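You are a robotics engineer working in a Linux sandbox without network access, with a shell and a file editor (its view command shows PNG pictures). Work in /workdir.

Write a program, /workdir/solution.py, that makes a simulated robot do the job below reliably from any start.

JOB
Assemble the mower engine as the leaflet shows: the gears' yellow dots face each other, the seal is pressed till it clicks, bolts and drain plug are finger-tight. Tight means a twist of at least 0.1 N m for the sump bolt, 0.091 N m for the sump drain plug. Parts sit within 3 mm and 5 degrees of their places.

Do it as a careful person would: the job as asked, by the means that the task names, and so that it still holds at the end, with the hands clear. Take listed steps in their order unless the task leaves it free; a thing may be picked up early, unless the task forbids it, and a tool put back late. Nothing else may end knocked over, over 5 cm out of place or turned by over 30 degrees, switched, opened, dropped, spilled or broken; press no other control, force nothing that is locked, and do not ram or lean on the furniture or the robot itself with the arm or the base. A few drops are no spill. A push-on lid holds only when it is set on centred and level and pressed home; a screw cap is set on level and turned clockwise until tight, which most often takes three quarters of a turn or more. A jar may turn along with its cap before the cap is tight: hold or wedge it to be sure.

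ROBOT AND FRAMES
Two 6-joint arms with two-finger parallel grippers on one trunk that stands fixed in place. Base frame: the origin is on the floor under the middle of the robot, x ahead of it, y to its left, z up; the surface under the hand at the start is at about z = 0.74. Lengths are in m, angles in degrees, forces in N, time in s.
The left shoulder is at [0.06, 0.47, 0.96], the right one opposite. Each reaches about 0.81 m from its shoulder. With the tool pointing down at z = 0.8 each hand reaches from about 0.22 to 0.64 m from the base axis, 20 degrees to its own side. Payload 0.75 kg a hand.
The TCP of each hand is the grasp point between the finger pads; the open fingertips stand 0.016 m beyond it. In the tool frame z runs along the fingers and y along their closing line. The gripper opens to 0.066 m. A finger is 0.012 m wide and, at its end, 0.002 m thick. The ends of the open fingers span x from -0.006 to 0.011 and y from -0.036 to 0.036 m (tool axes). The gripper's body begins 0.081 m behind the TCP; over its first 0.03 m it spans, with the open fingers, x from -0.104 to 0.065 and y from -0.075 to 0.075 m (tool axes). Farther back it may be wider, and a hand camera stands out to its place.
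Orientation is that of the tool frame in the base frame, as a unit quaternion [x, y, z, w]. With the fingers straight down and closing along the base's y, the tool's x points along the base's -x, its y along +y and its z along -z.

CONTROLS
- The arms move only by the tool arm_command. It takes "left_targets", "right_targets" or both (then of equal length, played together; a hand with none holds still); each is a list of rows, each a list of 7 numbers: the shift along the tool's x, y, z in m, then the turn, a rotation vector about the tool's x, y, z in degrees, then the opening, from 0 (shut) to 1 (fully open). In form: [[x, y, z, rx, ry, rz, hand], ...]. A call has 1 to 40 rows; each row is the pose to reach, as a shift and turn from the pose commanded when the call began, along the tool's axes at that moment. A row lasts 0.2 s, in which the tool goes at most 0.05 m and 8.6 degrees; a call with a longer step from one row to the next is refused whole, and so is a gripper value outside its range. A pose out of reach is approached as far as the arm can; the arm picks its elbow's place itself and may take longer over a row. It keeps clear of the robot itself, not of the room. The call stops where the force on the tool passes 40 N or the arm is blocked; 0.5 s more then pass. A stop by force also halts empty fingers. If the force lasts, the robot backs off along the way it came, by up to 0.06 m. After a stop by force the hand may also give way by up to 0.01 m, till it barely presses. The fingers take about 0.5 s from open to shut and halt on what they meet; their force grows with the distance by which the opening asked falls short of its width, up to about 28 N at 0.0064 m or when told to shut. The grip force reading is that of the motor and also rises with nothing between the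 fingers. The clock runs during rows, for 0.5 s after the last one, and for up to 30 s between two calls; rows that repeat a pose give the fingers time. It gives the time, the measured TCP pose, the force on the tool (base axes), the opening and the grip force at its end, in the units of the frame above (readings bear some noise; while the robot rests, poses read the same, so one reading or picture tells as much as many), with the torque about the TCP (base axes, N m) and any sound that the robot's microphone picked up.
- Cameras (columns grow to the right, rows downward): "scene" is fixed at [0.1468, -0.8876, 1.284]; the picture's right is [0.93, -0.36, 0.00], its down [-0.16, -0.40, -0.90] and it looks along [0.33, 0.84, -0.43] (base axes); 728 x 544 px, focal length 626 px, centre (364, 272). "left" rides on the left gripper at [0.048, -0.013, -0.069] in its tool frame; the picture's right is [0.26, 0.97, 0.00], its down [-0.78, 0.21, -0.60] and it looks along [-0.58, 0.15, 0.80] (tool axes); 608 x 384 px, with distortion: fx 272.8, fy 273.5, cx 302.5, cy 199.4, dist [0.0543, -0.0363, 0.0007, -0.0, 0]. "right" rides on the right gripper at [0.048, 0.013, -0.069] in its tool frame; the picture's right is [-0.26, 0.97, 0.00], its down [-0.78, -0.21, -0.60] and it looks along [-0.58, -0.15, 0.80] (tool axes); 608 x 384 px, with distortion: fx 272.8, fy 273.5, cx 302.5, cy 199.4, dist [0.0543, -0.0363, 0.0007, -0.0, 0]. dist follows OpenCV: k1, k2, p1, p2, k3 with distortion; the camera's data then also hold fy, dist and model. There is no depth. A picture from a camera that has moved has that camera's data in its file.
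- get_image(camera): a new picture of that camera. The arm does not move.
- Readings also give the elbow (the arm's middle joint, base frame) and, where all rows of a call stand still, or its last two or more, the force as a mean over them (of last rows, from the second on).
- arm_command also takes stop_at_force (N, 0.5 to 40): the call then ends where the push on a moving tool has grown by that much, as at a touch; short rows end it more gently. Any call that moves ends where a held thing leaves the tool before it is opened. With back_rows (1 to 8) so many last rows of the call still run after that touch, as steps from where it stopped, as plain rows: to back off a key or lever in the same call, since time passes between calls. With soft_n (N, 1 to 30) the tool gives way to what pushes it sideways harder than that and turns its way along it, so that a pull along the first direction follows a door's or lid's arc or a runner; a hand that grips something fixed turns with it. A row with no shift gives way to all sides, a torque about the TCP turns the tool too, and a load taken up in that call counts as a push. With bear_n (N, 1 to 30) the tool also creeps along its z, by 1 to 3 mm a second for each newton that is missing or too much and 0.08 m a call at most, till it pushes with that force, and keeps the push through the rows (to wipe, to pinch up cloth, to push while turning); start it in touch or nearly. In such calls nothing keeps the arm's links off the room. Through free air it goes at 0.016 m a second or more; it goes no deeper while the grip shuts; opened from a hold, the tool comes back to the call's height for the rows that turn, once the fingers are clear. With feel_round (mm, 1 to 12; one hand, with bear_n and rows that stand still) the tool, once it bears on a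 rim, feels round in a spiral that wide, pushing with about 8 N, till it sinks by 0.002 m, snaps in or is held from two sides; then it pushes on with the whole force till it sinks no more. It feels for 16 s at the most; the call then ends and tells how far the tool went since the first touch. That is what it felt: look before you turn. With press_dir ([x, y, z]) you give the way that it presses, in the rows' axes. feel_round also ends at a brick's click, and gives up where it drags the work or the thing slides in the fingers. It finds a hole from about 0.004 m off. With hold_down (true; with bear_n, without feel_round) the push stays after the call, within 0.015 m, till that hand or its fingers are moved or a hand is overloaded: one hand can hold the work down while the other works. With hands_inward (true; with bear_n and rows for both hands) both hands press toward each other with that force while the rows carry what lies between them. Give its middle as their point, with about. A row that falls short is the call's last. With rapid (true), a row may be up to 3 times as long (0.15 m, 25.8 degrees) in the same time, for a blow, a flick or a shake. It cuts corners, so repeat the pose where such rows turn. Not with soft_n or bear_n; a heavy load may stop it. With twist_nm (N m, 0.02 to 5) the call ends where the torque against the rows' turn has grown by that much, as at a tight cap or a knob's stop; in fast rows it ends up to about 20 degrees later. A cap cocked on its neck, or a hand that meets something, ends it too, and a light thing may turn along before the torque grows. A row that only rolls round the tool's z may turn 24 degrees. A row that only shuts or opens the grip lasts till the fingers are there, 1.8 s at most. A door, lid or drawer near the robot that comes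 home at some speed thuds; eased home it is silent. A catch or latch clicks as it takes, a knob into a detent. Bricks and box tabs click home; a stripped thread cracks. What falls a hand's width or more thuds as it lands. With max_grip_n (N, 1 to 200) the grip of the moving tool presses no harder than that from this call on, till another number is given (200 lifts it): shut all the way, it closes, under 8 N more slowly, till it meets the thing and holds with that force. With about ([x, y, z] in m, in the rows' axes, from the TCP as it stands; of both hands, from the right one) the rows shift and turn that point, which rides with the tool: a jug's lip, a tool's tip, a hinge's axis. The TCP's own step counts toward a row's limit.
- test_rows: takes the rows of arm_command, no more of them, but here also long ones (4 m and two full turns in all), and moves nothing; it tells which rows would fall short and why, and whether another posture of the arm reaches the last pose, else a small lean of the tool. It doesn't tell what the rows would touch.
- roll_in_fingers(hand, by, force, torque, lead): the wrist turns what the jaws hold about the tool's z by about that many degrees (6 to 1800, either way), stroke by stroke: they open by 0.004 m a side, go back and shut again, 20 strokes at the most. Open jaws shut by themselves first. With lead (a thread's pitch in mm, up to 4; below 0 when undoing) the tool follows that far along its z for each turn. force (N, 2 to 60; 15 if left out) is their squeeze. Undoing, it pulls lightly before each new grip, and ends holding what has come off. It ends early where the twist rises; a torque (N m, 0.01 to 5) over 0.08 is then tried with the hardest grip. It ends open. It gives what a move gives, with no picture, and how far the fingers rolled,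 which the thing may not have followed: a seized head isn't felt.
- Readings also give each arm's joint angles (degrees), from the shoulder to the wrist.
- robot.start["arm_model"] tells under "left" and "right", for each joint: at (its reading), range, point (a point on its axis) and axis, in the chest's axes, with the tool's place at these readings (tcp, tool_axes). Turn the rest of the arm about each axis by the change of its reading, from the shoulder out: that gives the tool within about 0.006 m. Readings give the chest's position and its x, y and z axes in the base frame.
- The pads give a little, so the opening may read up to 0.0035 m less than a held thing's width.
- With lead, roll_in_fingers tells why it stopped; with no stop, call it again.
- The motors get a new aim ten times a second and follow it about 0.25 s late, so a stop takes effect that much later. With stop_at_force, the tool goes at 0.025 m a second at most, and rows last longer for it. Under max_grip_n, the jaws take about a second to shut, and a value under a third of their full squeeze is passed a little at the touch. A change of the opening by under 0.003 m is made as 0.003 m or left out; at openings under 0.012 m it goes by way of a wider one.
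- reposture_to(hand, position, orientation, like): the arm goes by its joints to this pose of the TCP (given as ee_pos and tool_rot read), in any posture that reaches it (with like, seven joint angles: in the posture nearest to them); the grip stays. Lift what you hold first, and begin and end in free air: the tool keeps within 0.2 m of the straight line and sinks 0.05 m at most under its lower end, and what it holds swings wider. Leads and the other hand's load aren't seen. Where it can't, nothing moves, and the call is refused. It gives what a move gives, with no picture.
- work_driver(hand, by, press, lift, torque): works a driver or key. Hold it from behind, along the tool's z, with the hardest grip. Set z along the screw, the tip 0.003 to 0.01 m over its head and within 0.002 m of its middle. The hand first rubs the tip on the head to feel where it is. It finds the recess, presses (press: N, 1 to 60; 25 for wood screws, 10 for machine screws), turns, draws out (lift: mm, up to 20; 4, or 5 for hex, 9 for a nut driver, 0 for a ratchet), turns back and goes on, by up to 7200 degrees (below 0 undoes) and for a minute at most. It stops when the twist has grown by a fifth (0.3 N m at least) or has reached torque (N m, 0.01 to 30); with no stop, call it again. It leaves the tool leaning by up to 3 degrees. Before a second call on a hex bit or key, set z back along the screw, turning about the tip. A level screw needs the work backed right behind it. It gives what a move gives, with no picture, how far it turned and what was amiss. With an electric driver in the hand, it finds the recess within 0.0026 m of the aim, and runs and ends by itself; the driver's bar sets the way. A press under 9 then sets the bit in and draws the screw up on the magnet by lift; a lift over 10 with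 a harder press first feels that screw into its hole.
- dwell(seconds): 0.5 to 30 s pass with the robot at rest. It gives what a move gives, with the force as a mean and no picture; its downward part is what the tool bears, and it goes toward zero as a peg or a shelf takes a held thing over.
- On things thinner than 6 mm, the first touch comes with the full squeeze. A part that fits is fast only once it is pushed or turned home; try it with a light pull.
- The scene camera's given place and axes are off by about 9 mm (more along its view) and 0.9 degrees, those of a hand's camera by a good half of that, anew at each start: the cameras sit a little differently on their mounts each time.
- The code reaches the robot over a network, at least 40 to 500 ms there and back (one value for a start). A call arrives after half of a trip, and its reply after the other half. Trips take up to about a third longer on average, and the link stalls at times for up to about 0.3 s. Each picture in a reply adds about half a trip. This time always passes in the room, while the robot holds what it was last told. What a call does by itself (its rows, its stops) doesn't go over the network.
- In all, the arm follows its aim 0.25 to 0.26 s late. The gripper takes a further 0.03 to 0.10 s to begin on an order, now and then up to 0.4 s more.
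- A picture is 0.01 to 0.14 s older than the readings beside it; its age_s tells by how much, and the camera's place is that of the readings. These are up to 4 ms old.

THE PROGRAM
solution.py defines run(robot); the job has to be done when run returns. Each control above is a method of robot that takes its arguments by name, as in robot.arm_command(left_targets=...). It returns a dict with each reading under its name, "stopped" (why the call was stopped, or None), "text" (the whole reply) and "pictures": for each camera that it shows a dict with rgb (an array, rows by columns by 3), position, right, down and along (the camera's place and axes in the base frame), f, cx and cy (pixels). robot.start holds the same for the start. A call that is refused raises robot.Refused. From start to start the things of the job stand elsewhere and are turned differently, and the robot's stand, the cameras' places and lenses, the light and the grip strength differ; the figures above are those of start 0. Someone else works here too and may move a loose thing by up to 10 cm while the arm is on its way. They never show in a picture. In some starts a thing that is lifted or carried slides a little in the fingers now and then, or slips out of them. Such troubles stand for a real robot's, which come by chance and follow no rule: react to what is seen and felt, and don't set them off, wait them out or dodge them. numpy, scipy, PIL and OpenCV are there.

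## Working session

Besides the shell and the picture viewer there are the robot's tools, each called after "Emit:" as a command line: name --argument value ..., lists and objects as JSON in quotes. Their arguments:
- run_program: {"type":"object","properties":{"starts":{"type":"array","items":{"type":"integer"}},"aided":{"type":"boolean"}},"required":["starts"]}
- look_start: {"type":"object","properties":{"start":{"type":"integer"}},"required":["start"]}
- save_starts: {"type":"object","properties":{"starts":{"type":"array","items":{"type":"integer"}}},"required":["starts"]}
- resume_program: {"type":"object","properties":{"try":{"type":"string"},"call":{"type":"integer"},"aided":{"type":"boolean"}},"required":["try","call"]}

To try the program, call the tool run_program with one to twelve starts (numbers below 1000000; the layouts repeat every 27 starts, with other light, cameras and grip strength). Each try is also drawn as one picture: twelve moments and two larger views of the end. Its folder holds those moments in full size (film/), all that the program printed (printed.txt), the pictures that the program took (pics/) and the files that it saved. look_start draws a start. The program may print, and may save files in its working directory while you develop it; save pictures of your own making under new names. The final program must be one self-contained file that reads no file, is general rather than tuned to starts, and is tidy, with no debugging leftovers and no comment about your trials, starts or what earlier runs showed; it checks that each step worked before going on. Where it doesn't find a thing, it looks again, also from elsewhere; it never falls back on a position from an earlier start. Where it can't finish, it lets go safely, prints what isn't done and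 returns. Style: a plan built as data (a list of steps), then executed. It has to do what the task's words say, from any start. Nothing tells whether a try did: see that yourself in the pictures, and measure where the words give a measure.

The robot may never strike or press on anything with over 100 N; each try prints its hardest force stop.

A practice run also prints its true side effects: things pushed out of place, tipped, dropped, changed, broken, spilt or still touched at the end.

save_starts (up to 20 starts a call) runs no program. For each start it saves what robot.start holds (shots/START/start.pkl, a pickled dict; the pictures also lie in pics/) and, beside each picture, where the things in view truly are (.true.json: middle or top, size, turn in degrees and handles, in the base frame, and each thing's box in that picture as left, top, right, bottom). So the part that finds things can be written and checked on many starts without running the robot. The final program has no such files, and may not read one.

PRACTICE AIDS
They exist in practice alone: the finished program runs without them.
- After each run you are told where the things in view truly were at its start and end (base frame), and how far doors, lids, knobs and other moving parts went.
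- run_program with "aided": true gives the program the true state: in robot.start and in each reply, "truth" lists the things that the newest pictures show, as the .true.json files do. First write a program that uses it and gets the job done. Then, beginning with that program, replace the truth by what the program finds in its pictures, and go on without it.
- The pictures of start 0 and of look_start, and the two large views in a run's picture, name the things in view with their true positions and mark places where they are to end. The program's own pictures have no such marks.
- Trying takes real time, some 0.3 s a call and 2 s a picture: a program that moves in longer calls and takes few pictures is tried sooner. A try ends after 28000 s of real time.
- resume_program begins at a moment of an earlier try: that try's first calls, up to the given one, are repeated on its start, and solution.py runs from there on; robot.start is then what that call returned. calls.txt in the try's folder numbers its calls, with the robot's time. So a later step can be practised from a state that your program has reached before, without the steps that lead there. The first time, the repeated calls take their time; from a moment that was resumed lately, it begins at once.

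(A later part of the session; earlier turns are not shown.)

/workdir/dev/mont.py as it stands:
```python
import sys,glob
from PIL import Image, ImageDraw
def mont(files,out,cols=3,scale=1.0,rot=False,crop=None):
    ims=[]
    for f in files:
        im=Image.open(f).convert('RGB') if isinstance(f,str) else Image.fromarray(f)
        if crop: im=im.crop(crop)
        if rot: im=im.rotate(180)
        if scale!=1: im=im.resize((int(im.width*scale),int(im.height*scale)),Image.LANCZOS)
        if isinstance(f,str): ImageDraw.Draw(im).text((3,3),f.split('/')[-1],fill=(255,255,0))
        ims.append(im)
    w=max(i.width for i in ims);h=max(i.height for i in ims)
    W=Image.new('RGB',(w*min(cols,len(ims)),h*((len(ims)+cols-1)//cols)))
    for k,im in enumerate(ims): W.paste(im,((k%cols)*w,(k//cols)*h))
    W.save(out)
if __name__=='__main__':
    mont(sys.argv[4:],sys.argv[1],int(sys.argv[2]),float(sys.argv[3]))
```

```bash
cd /workdir/dev/src; cat f_fit.py g_find.py
```

```text
# ---------------------------------------------------------------------------- fitting shapes to pictures

class Thing:
    def __init__(self, kind, T, score=0.0):
        self.kind, self.shape, self.T, self.score = kind, SHAPES[kind], T, score

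    def at(self, T):
        return Thing(self.kind, T)

    def points(self, count=300):
        return carry(self.T, self.shape.cloud[::(len(self.shape.cloud) // count) | 1])

    def holds(self, points):
        return self.shape.holds(carry(inverse(self.T), points) / MM)

    def surrounds(self, point):
        """Whether a point lies in the middle of a small thing or in a bore."""
        if self.radius > 70 * MM:
            return self.kind != 'rack' and self.holds(point + np.c_[circle(7 * MM, count=8), np.zeros(8)]).sum() > 4
        half = np.maximum((self.shape.high - self.shape.low) * [0.35, 0.35, 0.5], [7 * MM, 7 * MM, 0])
        return (np.abs((point - self.middle) @ self.T[:3, :3]) < half).all()

    @property
    def middle(self):
        return carry(self.T, (self.shape.low + self.shape.high) / 2)

    @property
    def radius(self):
        return norm(self.shape.high - self.shape.low) / 2

    def blocks(self, points, eye):
        back = inverse(self.T)
        return self.shape.blocks(carry(back, points), carry(back, eye))


def visible(points, view, others):
    seen = view.sees(view.project(points), 4) & ((points - view.eye) @ view.T[:3, 2] > 0.02)
    if seen.any():
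        middle = points[seen].mean(0)
        way, spread = middle - view.eye, norm(points[seen] - middle).max()
        for other in others:
            nearest = view.eye + way * np.clip((other.middle - view.eye) @ way / (way @ way), 0, 1)
            if seen.any() and norm(nearest - other.middle) < other.radius + spread:
                seen[seen] = ~other.blocks(points[seen] + 1.2 * MM * unit(view.eye - points[seen]), view.eye)
    return seen


class Sighting:
    """The edges of a thing that one picture should show, and the picture's contrast around them.

    The gasket has the same edges as the rim that it lies on, so only its colour counts.
    """

    BLEND = np.array([[0.33, 0.4, 0.27], [0.8, -0.8, 0], [0.3, 0.3, -0.6]], np.float32)
    GREENNESS = np.array([[-0.6, 1, -0.4]] * 3, np.float32) * 0.7

    def __init__(self, thing, view, others, reach):
        edges, blend = (thing.shape.silhouette, self.GREENNESS) if thing.kind == 'gasket' else (thing.shape.outline, self.BLEND)
        points, along = edges(carry(inverse(thing.T), view.eye))
        seen = visible(carry(thing.T, points), view, others)
        self.view, self.points, self.along, self.count = view, points[seen], along[seen], seen.sum()
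        self.pixel = (thing.middle - view.eye) @ view.T[:3, 2] / view.focal[0]
        if self.count:
            uv, pad = view.project(carry(thing.T, self.points)), min(reach / abs(self.pixel), 150) + 8
            self.corner = np.maximum(uv.min(0) - pad, 0).astype(int)
            right, bottom = (uv.max(0) + pad).astype(int)
            self.image = np.sqrt(view.rgb[self.corner[1]:bottom, self.corner[0]:right] + np.float32(6)) @ blend.T

    def lay(self, T):
        """The edges' pixels, their normals, and how the pixels follow a nudge of the thing."""
        points = carry(T, self.points)
        uv = self.view.project(points)
        slope = np.stack([self.view.project(points + 1e-5 * e) - uv for e in np.eye(3)], -1) * 1e5
        along = unit(np.einsum('nij,nj->ni', slope, self.along @ T[:3, :3].T))
        follow = np.concatenate([slope, np.cross((points - T[:3, 3])[:, None], slope)], 2)
        return uv - self.corner, along[:, ::-1] * [1, -1], follow

    def blur(self, sigma):
        smooth = cv2.GaussianBlur(self.image, (0, 0), sigma)
        du, dv = (cv2.Sobel(smooth, cv2.CV_32F, 1 - k, k, scale=np.hypot(sigma, 1) / 8) for k in (0, 1))
        self.tensor = np.stack([(du * du).sum(2), (du * dv).sum(2), (dv * dv).sum(2)], -1)

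    def answer(self, uv, normal):
        """From 0 to 1, how well the picture shows an edge with this normal at each pixel."""
        a, b, c = np.moveaxis(sample(self.tensor, uv), -1, 0)
        across = np.maximum(a * normal[..., 0] ** 2 + 2 * b * normal[..., 0] * normal[..., 1] + c * normal[..., 1] ** 2, 0)
        return across / (across + 4 * np.maximum(a + c - across, 0) + 0.04)

    def nearest_edges(self, uv, normal, reach):
        """How far along its normal each edge lies from one in the picture, and how clear that one is."""
        steps = np.arange(-reach - 1.5, reach + 1.6, 0.5)
        line = uv[:, None] + normal[:, None] * steps[:, None]
        profile = sum(sample(self.image, line + normal[:, None, ::-1] * [k, -k]) for k in (-0.8, 0, 0.8)) / 3
        strength, steps = norm(profile[:, 3:] - profile[:, :-3]), steps[:-3] + 0.75
        left, here, right = strength[:, :-2], strength[:, 1:-1], strength[:, 2:]
        clear = here ** 2 / (here ** 2 + 0.25) * (here >= left) * (here >= right)
        best = np.arange(len(uv)), (clear * np.sqrt(here) * np.exp(-(steps[1:-1] / reach) ** 2 * 1.5)).argmax(1)
        between = (right - left)[best] / np.maximum((2 * here - left - right)[best], 1e-6) / 4
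        return steps[1:-1][best[1]] + np.clip(between, -0.25, 0.25), clear[best]


def sightings(thing, views, others=(), reach=4 * MM, most=6):
    """The pictures that show a thing best."""
    def merit(view):
        return unit(view.eye - thing.middle)[2] - 4 * norm(view.eye - thing.middle)

    found, others = [], [o for o in others if o is not thing]
    for view in sorted(views, key=merit, reverse=True):
        if len(found) < most and visible(thing.points(24), view, ()).any():
            sighting = Sighting(thing, view, others, reach)
            found += [sighting] if sighting.count > 7 else []
    return found


def search(poses, sights, steps=np.zeros((1, 6)), grain=0.0):
    """Of these poses with each of these nudges, the one whose edges fall best on those in the pictures, and its score."""
    total, count = np.zeros((len(poses), len(steps))), 1e-9
    for s in sights:
        s.blur(max(0.6, 0.6 * grain / s.pixel))
        for scores, T in zip(total, poses):
            uv, normal, follow = (a[::1 + s.count // 150] for a in s.lay(T))
            scores += s.answer(uv + (follow @ steps.T).transpose(2, 0, 1), normal).mean(1) * min(s.count, 60)
        count += min(s.count, 60)
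    i, j = np.unravel_index(total.argmax(), total.shape)
    return nudged(poses[i], steps[j]), total[i, j] / count


def refine(T, sights, freedom, reaches=(3, 2, 1.5, 1.5)):
    """Draws a pose onto the pictures' edges. The rows of freedom are the nudges that are likely."""
    start, amount = T, np.zeros(len(freedom))
    for reach in reaches:
        rows, misses, weights = [np.zeros((0, len(freedom)))], [[]], [[]]
        for s in sights:
            uv, normal, follow = s.lay(T)
            miss, clear = s.nearest_edges(uv, normal, reach)
            rows.append(np.einsum('ni,nij->nj', normal, follow) @ freedom.T)
            misses.append(miss)
            weights.append(clear * min(1.0, (60 / s.count) ** 0.5))
        J, miss, clear = np.vstack(rows), np.concatenate(misses), np.concatenate(weights)
        step = np.zeros(len(freedom))
        for _ in range(4):
            w = 2 * clear / (1 + ((miss - J @ step) / (0.35 * reach)) ** 2) ** 1.5
            step = np.linalg.solve((J.T * w) @ J + np.eye(len(step)), (J.T * w) @ miss - amount)
        amount += step
        T = nudged(start, amount @ freedom)
    return T


def freedom(shift=(0, 0, 0), turn=(0, 0, 0), axes=np.eye(3), lever=(0, 0, 0)):
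    """Likely shifts (mm) and turns (degrees) along and about these axes, which meet a lever short of the origin."""
    rows = np.kron(np.eye(2), axes.T) * np.r_[np.multiply(shift, MM), np.multiply(turn, DEG)][:, None]
    rows[:, :3] += np.cross(rows[:, 3:], lever)
    return rows[rows.any(1)]


def lattice(reach, grain, rises=(0,)):
    """Level shifts within reach, at each of these rises."""
    steps = np.arange(-round(reach / grain), round(reach / grain) + 1) * grain
    return np.array([(x, y, z, 0, 0, 0) for x in steps for y in steps for z in rises if np.hypot(x, y) <= reach * 1.1])


class Fingertips:
    """The edges of the open fingers that stand out in their own camera's pictures."""

    def __init__(self, view):
        ends = np.array([corners[[[0, 1], [2, 5], [3, 7]]] for corners in finger_corners(view.width)]).reshape(-1, 2, 3)
        along = np.repeat(ends[:, 1] - ends[:, 0], 20, 0)
        self.edges = np.repeat(ends[:, 0], 20, 0) + along * np.tile(np.linspace(0.05, 0.8, 20), 6)[:, None], unit(along)
        self.kind, self.T, self.middle, self.shape = 'fingers', view.tool, view.tool[:3, 3], self

    def outline(self, eye):
        return self.edges


def find_fingertips(arm, views):
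    """Places the fingers in front of their camera; they are what stays sharp in the mean of its pictures."""
    own = [v for v in views if v.arm is arm]
    mean = copy.copy(own[-1])
    mean.rgb, mean.hidden = sum(v.rgb.astype(np.float32) for v in own) / len(own), None
    sights = [Sighting(Fingertips(mean), mean, (), 6 * MM)]
    T, _ = search([mean.tool], sights, lattice(3.5 * MM, 0.5 * MM, np.arange(-3, 3.1, 0.5) * MM), 0.5 * MM)
    T = refine(T, sights, freedom((2, 2, 2), (0, 0, 0.1), T[:3, :3]))
    arm.tips = arm.tips @ inverse(mean.tool) @ T
    for v in own:
        arm.place(v)


# ---------------------------------------------------------------------------- finding things

# Chromas against that of the bench, and how widely each strays.
GREY, BLUE, GREEN = (-0.24, -0.25, 0.13), (-0.85, -0.72, 0.4), (-0.7, 0.12, 0.3)
YELLOW, RED, WOODEN = (-0.05, 0.52, 0.2), (0.3, -0.2, 0.3), (-0.03, 0.08, 0.2)

# How a kind looks: its colour, how many times it repeats in a turn (0: round), the leans (degrees)
# at which it comes to rest, the score of its edges when it fits, and the radius (mm) of its dot.
Looks = namedtuple('Looks', 'colour repeats leans score dot', defaults=(0,))
LOOKS = {
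    'crankcase': Looks(GREY, 1, (0,), 0.78), 'leaflet': Looks(GREY, 1, (0,), 0.7), 'cover': Looks(GREY, 1, (0,), 0.78),
    'gasket': Looks(GREEN, 1, (0,), 0.85), 'camshaft': Looks(GREY, 1, (0, 49.5, 126), 0.55, 34),
    'pulley': Looks(YELLOW, 0, (0,), 0.79), 'bearing': Looks(RED, 0, (0,), 0.85), 'washer': Looks(YELLOW, 0, (0,), 0.88),
    'sleeve': Looks(BLUE, 0, (0, 90), 0.8), 'timing gear': Looks(GREY, 1, (0,), 0.55, 16.6), 'seal': Looks(GREY, 0, (0,), 0.86),
    'governor gear': Looks(GREY, 2, (0,), 0.45), 'plug': Looks(YELLOW, 6, (0, 104, 55), 0.58),
    'rack': Looks(WOODEN, 1, (0,), 0.85), 'gasket stand': Looks(WOODEN, 2, (0,), 0.75), 'washer stand': Looks(WOODEN, 2, (0,), 0.65),
    'bolt': Looks(GREY, 6, (82,), 0.58), 'dowel': Looks(GREY, 0, (0, 90), 0.65),
}
FIXTURES = ('crankcase', 'leaflet', 'rack', 'gasket stand', 'washer stand')
KEYED, THREADED, BROAD = ('timing gear', 'camshaft', 'gasket', 'cover'), ('bolt', 'plug'), ('gasket', 'cover')
SLIM = ('sleeve', 'dowel', 'bolt', 'plug')
EVERYTHING = [*LOOKS, 'bolt', 'bolt', 'bolt', 'dowel']
NEXT_TEETH = np.arange(-8, 9) * DEG


def feet(kind):
    """The points of a part that have to find their holes or pins."""
    return np.c_[DOWELS_AT, [0, 0]] * MM if kind in BROAD else np.zeros((1, 3))


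def likeness(tint, colour):
    return np.exp(-((tint[..., 0] - colour[0]) ** 2 + (tint[..., 1] - colour[1]) ** 2) / (2 * colour[2] ** 2))


def set_on_bench(thing):
    """The thing, turned as it is, resting on the bench with its middle over the origin."""
    return thing.at(shifted(thing.T, [*-thing.middle[:2], BENCH - thing.points(3000)[:, 2].min()]))


class Plan:
    """The bench from above, layer by layer: the level edges and the colours that the pictures agree on."""

    def __init__(self, views, corner, size):
        self.views, self.corner, self.shape = views, np.array(corner), np.round(np.divide(size, 2 * MM)).astype(int) * 2
        self.layers, self.open = {}, np.ones(self.shape, np.float32)

    def cells(self, points):
        return np.round((points[..., :2] - self.corner) / MM).astype(np.int32)

    def bench(self):
        """The corners of the bench's top, by its colour and its edges."""
        layer, options = self.layer(0, 2), []
        wood = np.clip(layer[..., 2] * 8 + 1, -1, 1) * np.any(layer != 0, -1)
        for turn in np.arange(-2, 2.1, 0.4) * DEG:
            corners = np.array([(1, 1), (1, -1), (-1, -1), (-1, 1)]) * BENCH_SIZE / 2 @ rot_z(turn)[:2, :2].T
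            inside, sides = np.zeros((2, 321, 521), np.float32)
            cells = np.round(corners[:, ::-1] / (2 * MM)).astype(np.int32) + [260, 160]
            cv2.fillConvexPoly(inside, cells, 1)
            for k in range(4):
                cv2.line(sides, cells[k - 1], cells[k], (-1) ** k)
            score = sum(cv2.filter2D(image, -1, kernel / np.abs(kernel).sum(), borderType=cv2.BORDER_CONSTANT)
                        for image, kernel in ((wood, inside), (layer[..., 0], sides)))
            options.append((score.max(), corners + self.corner + np.array(np.unravel_index(score.argmax(), score.shape)) * 2 * MM))
        return max(options, key=lambda option: option[0])[1]

    def restrict(self, outline, inside):
        """From now on looks only well inside a convex outline, or well outside it."""
        mask = cv2.fillConvexPoly(np.zeros(self.shape, np.uint8), cv2.convexHull(self.cells(outline)[:, ::-1].copy()), 1)
        self.open *= mask if inside else 1 - cv2.dilate(mask, np.ones((7, 7)))

    def layer(self, height, cell=1):
        """Edges as vectors of twice their angle, and tints, at this many millimetres."""
        if (height, cell) not in self.layers:
            self.layers[height, cell] = self.gather(height) if cell == 1 else \
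                cv2.GaussianBlur(self.layer(height), (0, 0), 1.2)[::cell, ::cell] * np.float32([2, 2, 1, 1])
        return self.layers[height, cell]

    def gather(self, height):
        total = np.zeros((*self.shape, 5), np.float32)
        for view in self.views:
            over = view.eye[2] - BENCH - height * MM
            first, last = (np.clip((view.eye[:2] + k * over - self.corner) / MM, 0, self.shape).astype(int) for k in (-1.3, 1.3))
            if (last - first).min() < 8:
                continue
            corner = self.corner + first * MM
            top, valid = view.plan_view(corner, last - first, MM, BENCH + height * MM)
            smooth = cv2.GaussianBlur(np.sqrt(top + np.float32(6)) @ Sighting.BLEND.T, (0, 0), 0.7)
            dx, dy = (cv2.Sobel(smooth, cv2.CV_32F, k, 1 - k, scale=1 / 8) for k in (0, 1))
            xx, xy, yy = (np.einsum('ijk,ijk->ij', a, b) for a, b in ((dx, dx), (dx, dy), (dy, dy)))
            x, y = (((corner[k] - view.eye[k] + np.arange((last - first)[k]) * MM) / over) ** 2 for k in (0, 1))
            weight = (valid / (1 + x[:, None] + y) ** 3 / over ** 2).astype(np.float32)
            share = weight / (xx + yy + 0.1)
            total[first[0]:last[0], first[1]:last[1]] += np.dstack(
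                [(yy - xx) * share, -2 * xy * share, view.tint(top)[..., :2] * weight[..., None], weight])
        return total[..., :4] / (total[..., 4:] + 0.1)

    def match(self, thing, cell):
        """How well a thing's edges and colour fit with it over each cell instead of over the origin."""
        half = int(thing.radius / MM / cell) + 8

        def stamp(points, values):
            kernel = np.zeros((2 * half + 1,) * 2, np.float32)
            np.add.at(kernel, tuple(np.round(points[:, :2] / MM / cell).astype(int).T + half), values)
            return kernel

        def layer_of(points):
            return int(np.median(points[:, 2] - BENCH) / MM / 4 + 0.5) * 4

        points, along = thing.shape.outline(carry(inverse(thing.T), thing.middle + UP))
        points, along = carry(thing.T, points), along @ thing.T[:3, :3].T
        height = layer_of(points)
        near = np.abs(points[:, 2] - BENCH - height * MM) < 6 * MM
        layer, angle = self.layer(height, cell), 2 * bearing(along[near].T)
        body = thing.points(20000)
        inside = (stamp(body[np.abs(body[:, 2] - BENCH - height * MM) < 10 * MM], 1) > 0).astype(np.float32)
        whole = (stamp(body, 1) > 0).astype(np.float32)
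        around = cv2.dilate(whole, np.ones((3, 3)), iterations=5) - cv2.dilate(whole, np.ones((3, 3)))
        colour = LOOKS[thing.kind].colour
        terms = [(likeness(layer[..., 2:], colour) * (colour is not WOODEN), inside / inside.sum() - 0.8 * around / around.sum()),
                 (layer[..., 0], stamp(points[near], np.cos(angle) / len(angle))),
                 (layer[..., 1], stamp(points[near], np.sin(angle) / len(angle)))]
        mask = self.open[::cell, ::cell]
        return mask * sum(cv2.filter2D(image * mask, -1, kernel, borderType=cv2.BORDER_CONSTANT) for image, kernel in terms)

    def guesses(self, kind, tilt, known):
        """The likeliest poses of a kind at one lean, apart from where known things are."""
        looks, size = LOOKS[kind], Thing(kind, pose()).radius
        cell = 2 if size > 30 * MM else 1
        whole = 2 * np.pi / (1 if tilt else looks.repeats) if tilt or (looks.repeats and not looks.dot and size > 20 * MM) else 1e-3
        trials = [set_on_bench(Thing(kind, pose(rotation=rot_z(turn) @ rot_y(tilt))))
                  for turn in np.arange(0, whole, np.clip(4 * MM / size, 2.5 * DEG, 15 * DEG))]
        best, which = -1.0, 0
        for i, trial in enumerate(trials):
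            score = self.match(trial, cell)
            best, which = np.maximum(best, score), np.where(score > best, i, which)
        peaks = np.argwhere((best == cv2.dilate(best, np.ones((13, 13)))) & (best > 0.1))
        for peak in peaks[np.argsort(-best[tuple(peaks.T)])]:
            trial, place = trials[which[tuple(peak)]], self.corner + peak * cell * MM
            if overlap(trial.at(shifted(trial.T, [*place, 0 if kind in FIXTURES else 14 * MM])), known) < 0.3:
                yield trial.at(shifted(trial.T, [*place, 0]))


def overlap(thing, others):
    """The share of a thing that lies in others."""
    points = thing.points(150)
    inside = np.zeros(len(points), bool)
    for other in others:
        if other is not thing and norm(other.middle - thing.middle) < other.radius + thing.radius:
            inside |= other.holds(points)
    return inside.mean()


def rests_on(thing, other):
    covered = np.any([thing.holds(other.points() + UP * rise * MM) for rise in range(1, 8)], axis=0)
    return thing.middle[2] > other.middle[2] + MM and covered.mean() > 0.015


def tints(points, sights, others):
    """The mean tint at each of these points with how often it is washed out by glare, and which of them are seen."""
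    total, count = np.zeros((len(points), 4)), np.zeros(len(points))
    for s in sights:
        seen = visible(points, s.view, others)
        rgb = sample(s.view.rgb, s.view.project(points[seen]))
        total[seen] += np.c_[s.view.tint(rgb), rgb.max(1) > 245]
        count += seen
    return total / np.maximum(count, 1)[:, None], count > 0


def spun(T, angle):
    return T @ pose(rotation=rot_z(angle))


def face_dot(thing, sights, others):
    """Turns a gear's pose so that its dot lies on the spot that is brighter and yellower than both its sides."""
    turns, radius = np.arange(0, 360, 2) * DEG, LOOKS[thing.kind].dot
    ring = np.c_[circle(radius * MM, count=180), np.full(180, thing.shape.faces[:, 2].min() + MM)]
    tint, seen = tints(carry(thing.T, ring), sights, others)
    shine, aside = np.where(seen, tint[:, 1] + tint[:, 2], -np.inf), round(5.5 / radius / (2 * DEG))
    sides = np.maximum(np.roll(shine, aside), np.roll(shine, -aside))
    dot = np.maximum(shine - np.maximum(sides, np.median(shine[seen]) if seen.any() else 0) - 0.15, 0)
    peak = turns[(dot + np.roll(dot, 1) + np.roll(dot, -1)).argmax()]
    near = wrap(turns - peak)
    weight = dot * (np.abs(near) < 4.5 / radius)
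    face_dot.last = dot.max(), dot[np.abs(near) > 8 / radius].max()  #dev
    return spun(thing.T, peak + (weight @ near) / (weight.sum() + 1e-9)), dot.max() > 0.1


def rate(thing, sights, others):
    """About 1 for a thing whose edges and colour the pictures show."""
    looks = LOOKS[thing.kind]
    body = thing.shape.faces if lean(thing.T) < 0.3 else thing.shape.cloud[::len(thing.shape.cloud) // 150 | 1]
    tint, seen = tints(carry(thing.T, body) + 0.5 * MM * UP, sights, [o for o in others if o is not thing])
    colour = np.maximum(likeness(tint, looks.colour), 0.7 * tint[:, 3])[seen].mean() if seen.any() else 0.0
    thing.parts = search([thing.T], sights)[1], colour  #dev
    return search([thing.T], sights)[1] / looks.score * min(1.0, 0.3 + colour / (0.7 if looks.colour is not RED else 0.5))


def fit(thing, views, others, reach=4 * MM, rises=(0,), respin=True):
    """The thing where the pictures show it, within reach of where it is thought to be."""
    looks, fitted = LOOKS[thing.kind], thing.at(thing.T)
    others = [o for o in others if o is not thing]
    lying, grain = lean(thing.T) > 20 * DEG, max(MM, reach / 5)
    sights = sightings(fitted, views, others, reach + max(rises) + thing.radius / 5)
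    if not sights:
        return fitted
    poses = [fitted.T]
    if lying or (looks.repeats and not looks.dot and thing.radius > 20 * MM):
        poses = [turned(fitted.T, rot_z(k * grain / thing.radius), thing.middle) for k in range(-3, 4)]
    if respin and looks.dot:
        poses = [spun(T, k * 0.6 / looks.dot) for T in poses for k in range(-3, 5)][::3 if lying else 2]
    fitted.T, _ = search(poses, sights, lattice(reach, grain, rises), grain)
    dotted = True
    for _ in range(2):
        if respin and looks.dot:
            fitted.T, dotted = face_dot(fitted, sights, others)
        elif respin and looks.repeats > 1 and looks.colour is not WOODEN:
            turns = np.arange(0, 360 / looks.repeats, 12) * DEG
            fitted.T, _ = search([spun(fitted.T, turn) for turn in turns], sights, lattice(MM, MM))
        sights = sightings(fitted, views, others)
        if looks.dot:
            fitted.T, _ = search([spun(fitted.T, turn) for turn in NEXT_TEETH], sights, lattice(0.5 * MM, 0.5 * MM))
        raised = len(sights) > 1 and (lying or fitted.T[2, 3] > BENCH + MM)
        likely = freedom((2, 2, 1.5 if raised else 0.2), (2, 2, 3) if raised else (0, 0, 3 * bool(looks.repeats)))
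        if lying and looks.repeats:
            likely = np.vstack([likely, np.r_[0, 0, 0, fitted.T[:3, 2] * 4 * DEG]])
        fitted.T = refine(fitted.T, sights, likely)
    fitted.score = rate(fitted, sights, others) * (1.0 if dotted else 0.7)
    return fitted


def perches(gasket):
    """The poses of the gasket on its seat, and with either eye or both on top of a dowel."""
    yield gasket.T
    first, second = carry(gasket.T, feet(gasket.kind))
    for (one, other), roll in itertools.product(np.array([(11, 0), (0, 11), (11, 11)]) * MM, np.arange(-8, 9, 4) * DEG):
        along = unit(second - first + UP * (other - one))
        yield shifted(turned(gasket.T, rot(along * roll) @ righting(unit(second - first), along), first), UP * one)


def fit_on_axis(thing, views, others, highest):
    """The thing where the pictures show it: in its place, or up to so much above it."""
    if thing.kind == 'gasket':
        poses, turns = perches(thing), np.arange(-3, 4) * DEG
        steps, grain, likely = lattice(6 * MM, 1.5 * MM), 2 * MM, freedom((3, 3, 3), (3, 3, 2))
    else:
        poses = [shifted(thing.T, UP * rise) for rise in np.arange(0, highest + 3 * MM, 6 * MM)]
        turns = NEXT_TEETH if thing.kind in KEYED else np.arange(0, 60 if thing.kind in THREADED else 1, 10) * DEG
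        steps, grain = lattice(0.5 * MM, 0.5 * MM, np.arange(-3, 4) * MM), MM
        likely = freedom((0.4, 0.4, 2), (0.2, 0.2, 2 * bool(LOOKS[thing.kind].repeats)))
    fits = []
    for T in poses:
        seen = thing.at(T)
        sights = sightings(seen, views, others, 12 * MM)
        if thing.kind == 'washer' and T[2, 3] > thing.T[2, 3] + 10 * MM:
            # It may hang askew on the shaft.
            tilts = [T @ pose(rotation=rot(level(way * DEG) * tilt * DEG)) for way in range(0, 360, 30) for tilt in (8, 16)]
            seen.T = refine(search([T, *tilts], sights, steps, grain)[0], sights, freedom((1.5, 1.5, 2), (6, 6, 0)), (5, 3, 2, 1.5))
        else:
            seen.T = refine(search([spun(T, turn) for turn in turns], sights, steps, grain)[0], sights, likely)
        seen.score = rate(seen, sightings(seen, views, others), others) - 0.04 * bool(fits)
        fits.append(seen)
    return max(fits, key=lambda seen: seen.score)


def find(plan, kind, count, known):
    """The best fitting things of a kind, best first, that do not lie in known things or in each other."""
    size = Thing(kind, pose()).radius
    fits, found = [], []
    for tilt in LOOKS[kind].leans:
        for guess in itertools.islice(plan.guesses(kind, tilt * DEG, known), count + (3 if size > 80 * MM else 7 if size > 20 * MM else 18)):
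            thing = fit(guess, plan.views, known)
            if kind not in FIXTURES and (thing.score < 0.93 or overlap(thing, known) > 0.1):
                fits.append(fit(guess, plan.views, known, rises=np.arange(0, 25, 2) * MM))
                fits[-1].score *= 0.95
            fits.append(thing)
            found = []
            for thing in sorted(fits, key=lambda t: -t.score):
                if overlap(thing, known + found) < 0.3 and not any(other.surrounds(thing.middle) for other in known + found):
                    found.append(thing)
            if sum(thing.score > 0.85 for thing in found) >= count:
                return found
    return found


def facing_robot(leaflet):
    """The leaflet is found by its foot, which looks the same from behind."""
    return leaflet if leaflet.T[0, 0] > 0 else leaflet.at(turned(leaflet.T, rot_z(np.pi), leaflet.middle))


def stand_under(gasket):
    return Thing('gasket stand', pose([*carry(gasket.T, [3 * MM, -25 * MM, 0])[:2], BENCH], rot_z(bearing(gasket.T[:, 0]))))


def find_all(views, kinds, known, bench=None, corner=(0.2, -0.7), size=(0.72, 1.4)):
    """Things of these kinds beside the known ones, and the bench's outline."""
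    plan, found = Plan(views, corner, size), []
    bench = plan.bench() if bench is None else bench
    plan.restrict(bench + unit(bench - bench.mean(0)) * 12 * MM, inside=True)
    for kind in sorted(set(kinds), key=list(LOOKS).index):
        for leaflet in (thing for thing in known + found if thing.kind == 'leaflet'):
            plan.restrict(leaflet.points(20000), inside=False)
        count = list(kinds).count(kind)
        if kind == 'gasket stand':
            fits = [fit(stand_under(thing), views, known + found) for thing in found if thing.kind == 'gasket']
        else:
            fits = find(plan, kind, count, known + found)
        report(kind, count, fits)  #dev
        found += [facing_robot(thing) if kind == 'leaflet' else thing
                  for thing in fits[:count] if thing.score > (0.65 if kind in FIXTURES else 0.55)]
    return found, bench
```

```bash
cd /workdir/dev; cat lib.py; cat t_find.py; cat lg.sh; cat show.py; ls ../runs/064_start128 | head -40
```

```text
"""dev loader: execs the src parts into this module"""
import glob as _g, os as _os, sys, pickle, time
for _f in sorted(_g.glob('/workdir/dev/src/*.py')):
    exec(compile(open(_f).read(), _f, 'exec'))
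np.set_printoptions(precision=2, suppress=True, linewidth=220)
sys.path.insert(0, '/workdir/dev')
from mont import mont
class FakeRobot:
    def __init__(s, start): s.start = start
def dump_views(views, arms, name, **more):
    out = []
    for v in views:
        d = dict(v.__dict__); d['arm'] = v.arm.hand; out.append({k: x for k, x in d.items() if not k.startswith('_')})
    pickle.dump(dict(views=out, arms={a.hand: dict(errors=a.errors, mount=a.mount, **({'tips': a.tips, 'wood': a.wood})) for a in arms}, **more), open(name, 'wb'))
def load_views(name):
    D = pickle.load(open(name, 'rb'))
    R = FakeRobot(pickle.load(open('/workdir/shots/0/start.pkl', 'rb')))
    A = {h: Arm(R, h) for h in ('left', 'right')}
    for h, a in A.items(): a.__dict__.update(D['arms'][h])
    V = []
    for d in D['views']:
        v = View.__new__(View); v.__dict__.update(d); v.arm = A[d['arm']]; V.append(v)
    for a in A.values():
        if a.wood is None and any(v.arm is a for v in V): a.wood = wood_colour([v for v in V if v.arm is a])
    return A, V, D
def overlay(v, things, p, half, n=300, gamma=.7, others=()):
    """crop around p with the things' visible edges drawn"""
    uv0=v.project(np.array(p,float));r=half/((p-v.eye)@v.T[:3,2])*v.focal[0];k=n/(2*r)
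    M=np.array([[k,0,n/2-k*uv0[0]],[0,k,n/2-k*uv0[1]]]);im=cv2.warpAffine(v.rgb,M,(n,n),flags=cv2.INTER_CUBIC)
    im=(255*(im/255)**gamma).astype(np.uint8)
    for t in things:
        s=Sighting(t,v,[o for o in list(things)+list(others) if o is not t],0)
        for u in v.project(carry(t.T,s.points))@M[:,:2].T+M[:,2]:
            if abs(u).max()<5000: cv2.circle(im,tuple(int(x) for x in np.round(u*8)),6,(255,0,255),-1,cv2.LINE_AA,3)
    return im

NAMES={'timing gear':'timing gear','camshaft':'camshaft','governor gear':'governor gear','governor sleeve':'sleeve','thrust washer':'washer','ball bearing':'bearing','dowel pin':'dowel','sump gasket':'gasket','sump cover':'cover','drive pulley':'pulley','oil seal':'seal','sump drain plug':'plug','sump bolt':'bolt'}
def all_truth(n):
    import json
    out=[]
    for f in _g.glob('/workdir/shots/%d/pics/*.true.json'%(n%27)):
        t=json.load(open(f))
        for e in (t if isinstance(t,list) else t['things']):
            if e['name'] in NAMES and not any(o['name']==e['name'] and norm(np.subtract(o['centre'],e['centre']))<.004 for o in out): out.append(e)
    return out

def report(kind,count,F): pass
def load_shop(n,robot=None):
    A,V,D=load_views(f'/workdir/data/s{n}.pkl');K,bench=pickle.load(open(f'/workdir/data/k{n}.pkl','rb'))
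    S=Shop(robot or A['left'].robot)
    for a in S.arms: a.__dict__.update(D['arms'][a.hand]); a.wood=A[a.hand].wood
    S.things=[facing_robot(Thing(*k)) if k[0]=='leaflet' else Thing(*k) for k in K if not(n==2 and k[0]=='gasket stand')];S.bench=bench;S.views=V
    for v in V: v.arm=[a for a in S.arms if a.hand==v.arm.hand][0]
    return S
SCALE=np.repeat([MM,DEG],3)
LOG=dict(calls=0,t=0,n=0,robot=None)
def fmt(a):
    if isinstance(a,(float,np.floating)): return '%.2f'%a
    if isinstance(a,np.ndarray): return '['+' '.join('%.1f'%x for x in a.ravel())+']'
    if isinstance(a,Hold): return 'H(%g,%g,%g)'%(a.floor,a.roll,a.askew)
    if isinstance(a,tuple): return '('+' '.join(map(fmt,a))+')'
    return str(a)
def note(*a,view=None,things=()):
    tag=''
    if view is not None:
        LOG['n']+=1;tag=' #%d'%LOG['n'];_os.makedirs('v',exist_ok=True)
        d={k:x for k,x in view.__dict__.items() if k not in('hidden',)};d['arm']=view.arm.hand;d['wood']=view.arm.wood
        pickle.dump((d,[(t.kind,t.T) for t in things],a[0]),open('v/%d.pkl'%LOG['n'],'wb'))
    open('log.txt','a').write('%4d %5.0f '%(LOG['calls'],LOG['t'])+' '.join(map(fmt,a))+tag+'\n')
class Spy:
    """counts calls, logs stops and sounds"""
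    def __init__(s,robot): s.r=robot;s.start=robot.start;s.Refused=robot.Refused;LOG['robot']=s;s.truth=None
    def __getattr__(s,name):
        def call(**k):
            if LOG['calls']>LOG.get('cap',2300): note('CAPPED');raise SystemError('capped')
            try: r=getattr(s.r,name)(**k)
            except s.Refused as e: note('REFUSED',name,str(e)[:200]);raise
            LOG['calls']+=1;LOG['t']=r.get('t',LOG['t']);s.truth=r.get('truth') or s.truth
            for key in r:
                if (key=='stopped' or key not in s.start and 'mean' not in key and key!='truth') and r[key] and 'torque grew' not in str(r[key]) and 'allow a turn' not in key and 'stopped in' not in key and 'so far' not in key: note(key.upper(),r[key])
            open('texts.txt','a').write('--- %d %s\n%s\n'%(LOG['calls'],name,r['text'] if name!='get_image' else ''))
            return r
        return call
class _A: pass
def load_note(run,n):
    d,th,tag=pickle.load(open(_g.glob('/workdir/runs/%s/v/%d.pkl'%(run,n))[0],'rb'));v=View.__new__(View);v.__dict__.update(d);v.arm=_A();v.arm.wood=d['wood'];v.arm.hand=d['arm']
    v.hide([carry(v.tool,c) for c in finger_corners(v.width)]);return v,[Thing(*t) for t in th],tag
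def start_number(): return int(_os.getcwd().split('start')[-1])
def save_state(S,name):
    keys=('errors','tips','wood','mount','aim','sure','opening','leads','q','width')
    pickle.dump(dict(arms=[{k:getattr(a,k) for k in keys} for a in S.arms],things=[(t.kind,t.T,S.mounted.index(t)+1 if t in S.mounted else 0) for t in S.things],bench=S.bench,calls=LOG['calls'],surveys=S.surveys),open(name,'wb'))
def load_state(name,robot):
    D=pickle.load(open(name,'rb'));S=Shop(FakeRobot(pickle.load(open('/workdir/shots/0/start.pkl','rb'))));S.robot=robot;S.bench=D['bench'];LOG['calls']=D['calls'];S.surveys=D.get('surveys',1)
    for a,d in zip(S.arms,D['arms']): a.__dict__.update(d);a.robot=robot
    S.busy=None
    n=start_number() if 'start' in _os.getcwd() else int(name.split('start')[1].split('/')[0])
    S.views=load_views('/workdir/data/s%d.pkl'%n if _os.path.exists('/workdir/data/s%d.pkl'%n) else _os.path.dirname(name)+'/survey1.pkl')[1]
    for v in S.views: v.arm=[a for a in S.arms if a.hand==v.arm.hand][0]
    for k,T,m in sorted(D['things'],key=lambda e:e[2]):
        S.things.append(Thing(k,T))
        if m: S.mounted.append(S.things[-1])
    return S
def keep(S,views):
    dump_views(views,S.arms,'survey%d.pkl'%S.surveys)
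    pickle.dump(([(k.kind,k.T,k.score) for k in S.things],S.bench),open('known%d.pkl'%S.surveys,'wb'))
T0=time.time()
def true_note(S,i):
    p=S.mounted[-1].middle;E=[e for e in LOG['robot'].truth or [] if NAMES.get(e['name'])==PLAN[i].kind and norm(np.subtract(e['centre'],p))<.03]
    for e in E: note('true',PLAN[i].kind,'z %.1f'%(e['centre'][2]/MM-p[2]/MM),'yaw',e['yaw'],'tilt',e['tilt'],'engine %.1f'%(bearing(S.place_of(PLAN[0],0)[:,0])/DEG))
def drive(robot,state=None,steps=range(17)):
    """dev driver: from a saved state (resume), the saved survey of this start, or a new survey"""
    import traceback
    n=start_number();fails=0
    if state: S=load_state('/workdir/runs/%s.pkl'%state,Spy(robot))
    elif _os.path.exists('/workdir/data/k%d.pkl'%n):
        S=load_shop(n,Spy(robot));S.surveys=1
        for a in S.arms: a.resume(); a.follow(a.paced(np.linspace(a.q,station(a,*PARK),20),1.)+[station(a,*PARK)])
    else:
        S=Shop(Spy(robot));S.get_ready();note('ready',len(S.things),*[(t.kind,t.score) for t in S.things if t.score<.85])
    for i in steps:
        note('=====',i,PLAN[i].kind,'real %d cpu %d'%(time.time()-T0,time.process_time()));save_state(S,'s%d.pkl'%i)
        try: S.carry_out(len(S.mounted),PLAN[i]);true_note(S,i)
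        except Exception as e:
            note('FAIL',e if isinstance(e,Trouble) else traceback.format_exc()[-700:]);print('failed',i,PLAN[i].kind,e);fails+=1
            if fails>2 or i==9 or isinstance(e,SystemError): return S
            try: S.free_hands()
            except Trouble: return S
    note('===== end');save_state(S,'s%d.pkl'%(i+1));S.park(S.arms);return S
def trace(a):
    open('trace.txt','a').write(' '.join('%.5f'%x for x in np.r_[LOG['calls'],a.side,a.q,a.aim,a.force,a.reply[a.hand+'_wrist_torque'],a.burden])+'\n')
def begin(robot):
    S=load_shop(start_number(),Spy(robot));S.surveys=1
    for a in S.arms: a.resume(); a.follow(a.paced(np.linspace(a.q,station(a,*PARK),20),1.)+[station(a,*PARK)])
    return S
def room_test(robot):
    import traceback
    S=begin(robot);note('===== 0 room');LOG["cap"]=480
    try: S.make_room();S.free_hands()
    except Exception as e: note('FAIL',traceback.format_exc()[-700:]);return
    note('===== end',*[(t.kind,t.middle/MM,S.easiest(t).cost) for t in S.loose if t.kind not in BROAD and S.easiest(t).cost>6]);S.park(S.arms)
import lib
from lib import *
from cal_runs import mosaic
def report(kind,count,F):
    out=[];bad=len(F)<count
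    for i,f in enumerate(F[:count+1]):
        own=[e for e in TR if NAMES[e['name']]==kind]
        d=min([norm(e['centre']-f.middle) for e in own] or [0]) if len(own)==count else 0;z=(f.points(3000)[:,2].min()-BENCH)/MM
        out.append('%s%.2f(%.2f %.2f) z%.0f l%.0f %s'%('' if i<count else '| ',f.score,*getattr(f,'parts',(0,0)),z,lean(f.T)/DEG,'' if d<.014 else '?(%.2f,%.2f)'%tuple(f.middle[:2])))
        bad|=(i<count and (f.score<.85 or d>.014 or (abs(z)>1.5 and kind!='gasket'))) or (i==count and f.score>.6)
    if bad: print('%-13s'%kind,'  '.join(out))
lib.report=report
for n in map(int,sys.argv[1:]):
  A,V,D=load_views(f'/workdir/data/s{n}.pkl');TR=all_truth(n);t=time.time();print('== start',n)
  K,bench=find_all(V,EVERYTHING,[]);print('  t%.0f'%(time.time()-t),len(K),'bench %.3f x %.3f'%tuple(sorted(norm(bench-np.roll(bench,1,0))[:2])))
  pickle.dump(([(k.kind,k.T,k.score) for k in K],bench),open(f'/workdir/data/k{n}.pkl','wb'))
  im=np.ascontiguousarray(mosaic(V));px=lambda p:(int(1399-(p[1]+.7)/MM),int(699-(p[0]-.2)/MM))
  cv2.polylines(im,[np.array([px(p) for p in bench])],True,(0,255,255))
  for k in K:
    for p in carry(k.T,k.shape.outline(carry(inverse(k.T),k.middle+UP))[0]): cv2.circle(im,px(p),0,(255,0,255))
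    cv2.putText(im,k.kind[:6],px(k.middle+[.012,-.008,0]),0,.45,(0,255,255))
  cv2.imwrite(f'/workdir/v/f{n}.png',im[...,::-1])
#!/bin/bash
# lg.sh RUN [from-step [to-step]] [grep -v pattern]
awk -v a=${2:-0} -v b=${3:-99} '/=====/{s=($4=="end")?99:$4} s>=a&&s<=b' /workdir/runs/$1/log.txt | grep -v "JOINTS ALLOW\|torque grew" | grep -v "${4:-zzzz}" | sed 's/-0\.0\([] ]\)/0\1/g; s/ 0\.0\([] ]\)/ 0\1/g; s/\[0\.0 /[0 /; s/^ *//; s/^\([0-9]*\) *[0-9]* /\1 /' | cut -c1-${W:-140}
"""show.py RUN n n n ... [-w half_mm] [-raw] -> v/a.png"""
from lib import *
a=sys.argv[1:];raw='-raw' in a;full='-full' in a;half=None
if '-w' in a: i=a.index('-w');half=float(a[i+1])*MM;del a[i:i+2]
a=[x for x in a if x[0]!='-'];ims=[]
for x in a[1:]:
    run,n=x.split(':') if ':' in x else (a[0],x)
    v,th,tag=load_note(run+'*' if '_' not in run else run,int(n))
    if full or not th: im=(255*(v.rgb/255)**.7).astype(np.uint8)
    else: im=overlay(v,[] if raw else th[:1],th[0].middle,half or min(th[0].radius*1.5+6*MM,.09),330)
    im=np.ascontiguousarray(im);cv2.putText(im,'%s %s'%(n,tag),(3,12),0,.45,(255,255,0));ims.append(im)
mont(ims,'/workdir/v/a.png',2 if full else 4)
calls.txt
film
film.png
known1.pkl
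known10.pkl
known11.pkl
known12.pkl
known13.pkl
known14.pkl
known15.pkl
known16.pkl
known17.pkl
known18.pkl
known19.pkl
known2.pkl
known3.pkl
known4.pkl
known5.pkl
known6.pkl
known7.pkl
known8.pkl
known9.pkl
log.txt
pics
printed.txt
s0.pkl
s1.pkl
s2.pkl
s3.pkl
s4.pkl
s5.pkl
s6.pkl
s7.pkl
solution.py
survey1.pkl
survey10.pkl
survey11.pkl
survey12.pkl
survey13.pkl
survey14.pkl
```

```bash
cd /workdir; for s in 123 129 128 108 109 118 122 134; do echo "#### $s"; W=150 dev/lg.sh 064_start$s 8 8 'haul\|bear \|stock\|stroke\|recognise\|move\|hemmed\|behind\|raked\|sought\|rake with' | awk '/pick gasket/{p=1} p' | head -24; done
```

```text
#### 123
1019 pick gasket left 0.67 H(-1.5,0,0) 0.44
1030 touch [1.3 0.1 1.0 0.1 -0.3 -0.1] [-1.8 0.8 2.3]
1031 at grip [1.6 -0.2 1.0 -0.1 -0.4 -0.3]
1034 shut 17.10 26.20 [-1.4 0 -1.0 0 -0.4 0.2]
1036 measure gasket [0.2 0.2 -0.3 0.1 0.4 0.2] 1.01 17.10 #178
1038 measure gasket [0 0 -0.5 0.2 0 -0.1] 1.00 17.10 #179
1040 measure gasket [0.1 0 -1.3 1.0 0.7 0.1] 1.00 17.10 #180
1042 over mouth [-0.7 0.1 -3.1 0.4 0.4 0]
1043 dipped -2.78 [0.2 -0.1 0.1 -0.1 0 -0.3] [-0.3 0.4 1.2]
1046 stand left 0.00 0.00
1049 gauge gasket [-0.4 0.2 -1.0 0.1 0 0.4] -0.84 0.99 #181
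#### 129
626 pick gasket left 0.67 H(-1.5,0,0) 0.18
636 touch [0.7 0.7 1.5 -0.1 -0.4 0] [-2.5 1.1 1.5]
637 at grip [1.5 0.7 1.4 -0.1 -0.6 0]
640 shut 17.20 32.80 [0.1 0 -1.4 0 -0.4 -0.1]
642 measure gasket [-0.9 0.1 -1.0 0.3 -0.1 -0.4] 0.93 17.20 #80
644 measure gasket [-0.1 0.1 -0.5 0.2 -0.4 0] 0.93 17.20 #81
646 measure gasket [0.2 0 -0.7 0.6 0.7 0.2] 0.94 17.20 #82
650 over mouth [-0.5 0.3 -3.2 -0.2 0 0.0]
651 dipped -1.29 [0.1 0.1 0.3 -0.3 -0.3 0.1] [-0.6 1.5 0.4]
654 stand left 0.00 0.00
657 gauge gasket [0.9 -0.9 -0.5 0 0.2 -0.7] -0.41 0.98 #83
#### 128
#### 108
662 pick gasket left 0.67 H(-1.5,0,0) 0.28
671 touch [-0.3 -0.1 0.8 0.1 -0.4 0.3] [0.4 -0.4 1.3]
672 at grip [-0.1 -0.4 1.0 0.1 -0.4 0.3]
675 shut 17.80 2.90 [-0.7 0 -0.9 0 -0.3 -0.3]
677 measure gasket [0.4 0.1 -0.5 0.3 1.0 -0.1] 1.01 17.80 #93
679 measure gasket [-0.1 0.2 0.4 -0.7 0.2 -0.1] 1.00 17.80 #94
681 measure gasket [0 0 -1.1 0.7 1.1 -0.2] 1.00 17.80 #95
687 over mouth [-0.1 0.7 -2.6 0.3 0.4 0.1]
688 dipped -0.34 [-0.1 0.8 0.4 0.2 0.3 0.1] [-1.3 0.3 4.1]
691 stand left 0.00 0.00
694 gauge gasket [-0.2 0.5 -0.8 -0.1 -0.2 -0.1] -0.64 0.95 #96
#### 109
954 pick gasket left 30.39 H(-1.5,0,0) 7.83
959 touch [-0.8 -0.1 -0.2 0.1 -0.2 0.2] [-5.1 -0.5 9.8]
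960 at grip [-0.7 -0.1 -0.2 0 -0.3 0.2]
963 shut 18.20 2.60 [1.1 0 0.1 0 0 -0.3]
965 measure gasket [-2.0 0 -3.6 1.7 0.8 -1.4] 0.98 18.20 #120
967 measure gasket [0 0 0.0 0.2 -0.8 -0.1] 0.96 18.20 #121
969 measure gasket [0.2 -0.1 -0.3 -0.1 0 -0.1] 0.96 18.20 #122
978 over mouth [-0.3 1.0 -3.9 0.1 0 -0.1]
979 dipped -1.90 [0.5 0.2 0.1 -0.2 -0.5 -0.1] [-2.9 2.5 1.5]
982 stand left 0.00 0.00
985 gauge gasket [0 0 -0.5 -0.3 0.1 0.9] 0.04 0.97 #123
#### 118
576 pick gasket left 0.67 H(-1.5,0,0) 0.26
586 touch [-0.8 0.3 0.2 0.1 0.1 0] [-0.1 0.2 1.5]
587 at grip [-0.2 0.2 1.1 0.1 -0.2 0.1]
590 shut 17.90 3.60 [-0.1 0 -0.7 0 -0.3 0]
592 measure gasket [-0.5 0.2 -0.8 0.5 0.7 -0.7] 1.03 17.90 #75
594 measure gasket [-0.1 0 -0.5 0.3 0.8 -0.2] 1.01 17.90 #76
596 measure gasket [0.2 -0.1 -0.2 -0.1 0 -0.1] 1.01 17.90 #77
598 over mouth [-0.5 0.8 -2.9 0.4 0.1 0]
599 dipped -3.00 [0.3 0.4 0.2 0.1 -0.3 0] [-0.6 0.2 1.2]
602 stand left 0.00 0.00
605 gauge gasket [-0.7 0.5 -1.0 0 -0.1 0.1] -0.91 1.00 #78
#### 122
1345 pick gasket left 0.67 H(-1.5,0,0) 0.41
1353 touch [0.9 -0.5 0.8 -0.1 -0.2 -0.1] [-1.1 -1.0 1.9]
1354 at grip [1.2 -1.0 0.7 -0.3 -0.3 -0.1]
1357 shut 18.00 3.40 [-1.0 0 -1.0 0 -0.4 0.2]
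1359 measure gasket [0.1 0.2 -0.3 0.1 0.1 -0.2] 1.01 18.00 #114
1361 measure gasket [0.1 0 -0.4 0.1 -0.8 -0.1] 0.97 18.00 #115
1363 measure gasket [0.1 -0.1 -0.5 0.3 0.5 0.1] 0.96 18.00 #116
1374 over mouth [-0.2 0.2 -2.9 0.1 -0.4 0]
1375 dipped -2.13 [1.2 -0.8 0.1 -0.2 -1.0 0.1] [0.4 0.3 1.7]
1378 stand left 0.00 0.00
1381 gauge gasket [0.3 0.8 -1.4 -1.0 -0.6 0] 0.38 0.95 #117
#### 134
990 pick gasket left 0.67 H(-1.5,0,0) 0.22
998 touch [-0.2 -0.1 0.6 0 0 0.0] [-1.3 0.5 0.9]
999 at grip [0.2 -0.2 0.7 -0.1 -0.1 0]
1002 shut 17.90 3.20 [0.2 0 -0.4 0 0 0.1]
1004 measure gasket [-1.2 0.5 -0.3 0.6 0.7 -0.2] 1.02 17.90 #90
1006 measure gasket [0.4 0 0.4 -0.5 -1.0 0.1] 0.91 17.90 #91
1008 measure gasket [0.1 -0.1 -0.3 0.2 0.1 0.1] 0.92 17.90 #92
1017 over mouth [-0.3 0.5 -2.2 0.5 0.1 -0.1]
1018 dipped -3.26 [0.2 0 0.2 0.1 -0.2 0] [-2.5 1.8 1.9]
1021 stand left 0.00 0.00
1024 gauge gasket [-0.7 0.7 5.9 -3.1 -0.2 0.7] 11.34 0.99 #93
1024 stand right 2.53 6.00
1032 touched [1.2 0.8 0.8 0.1 -0.3 -0.2] [-2.2 -2.7 0.5]
1033 coaxed 1 [-0.4 -0.8 -4.0] [0.7 2.3 0.7 0.3 -0.2 -0.1] [7.4 6.9 -0.5]
1034 stand left 0.50 0.00
1038 gauge gasket [0 -1.1 5.2 -3.3 0.2 0.5] 10.99 0.97 #94
1038 stand right 2.33 6.00
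1046 touched [0.7 0.8 -0.3 0 -0.2 0.2] [-5.8 -6.8 1.1]
1047 coaxed 1 [-0.9 1.0 -4.0] [1.5 2.3 -0.4 0.2 -0.5 -0.2] [7.1 8.6 1.8]
1048 stand left 0.50 0.00
1052 gauge gasket [0.9 0.1 4.3 -3.7 -0.1 0.8] 10.67 0.97 #95
1052 stand right 2.63 8.00
1060 touched [0.1 0 0.1 -0.3 0.1 -0.1] [-6.3 -8.1 1.2]
1061 coaxed 1 [-2.2 -0.3 -4.0] [0.5 1.3 0 0.3 -0.5 -0.1] [8.0 9.3 2.7]
```

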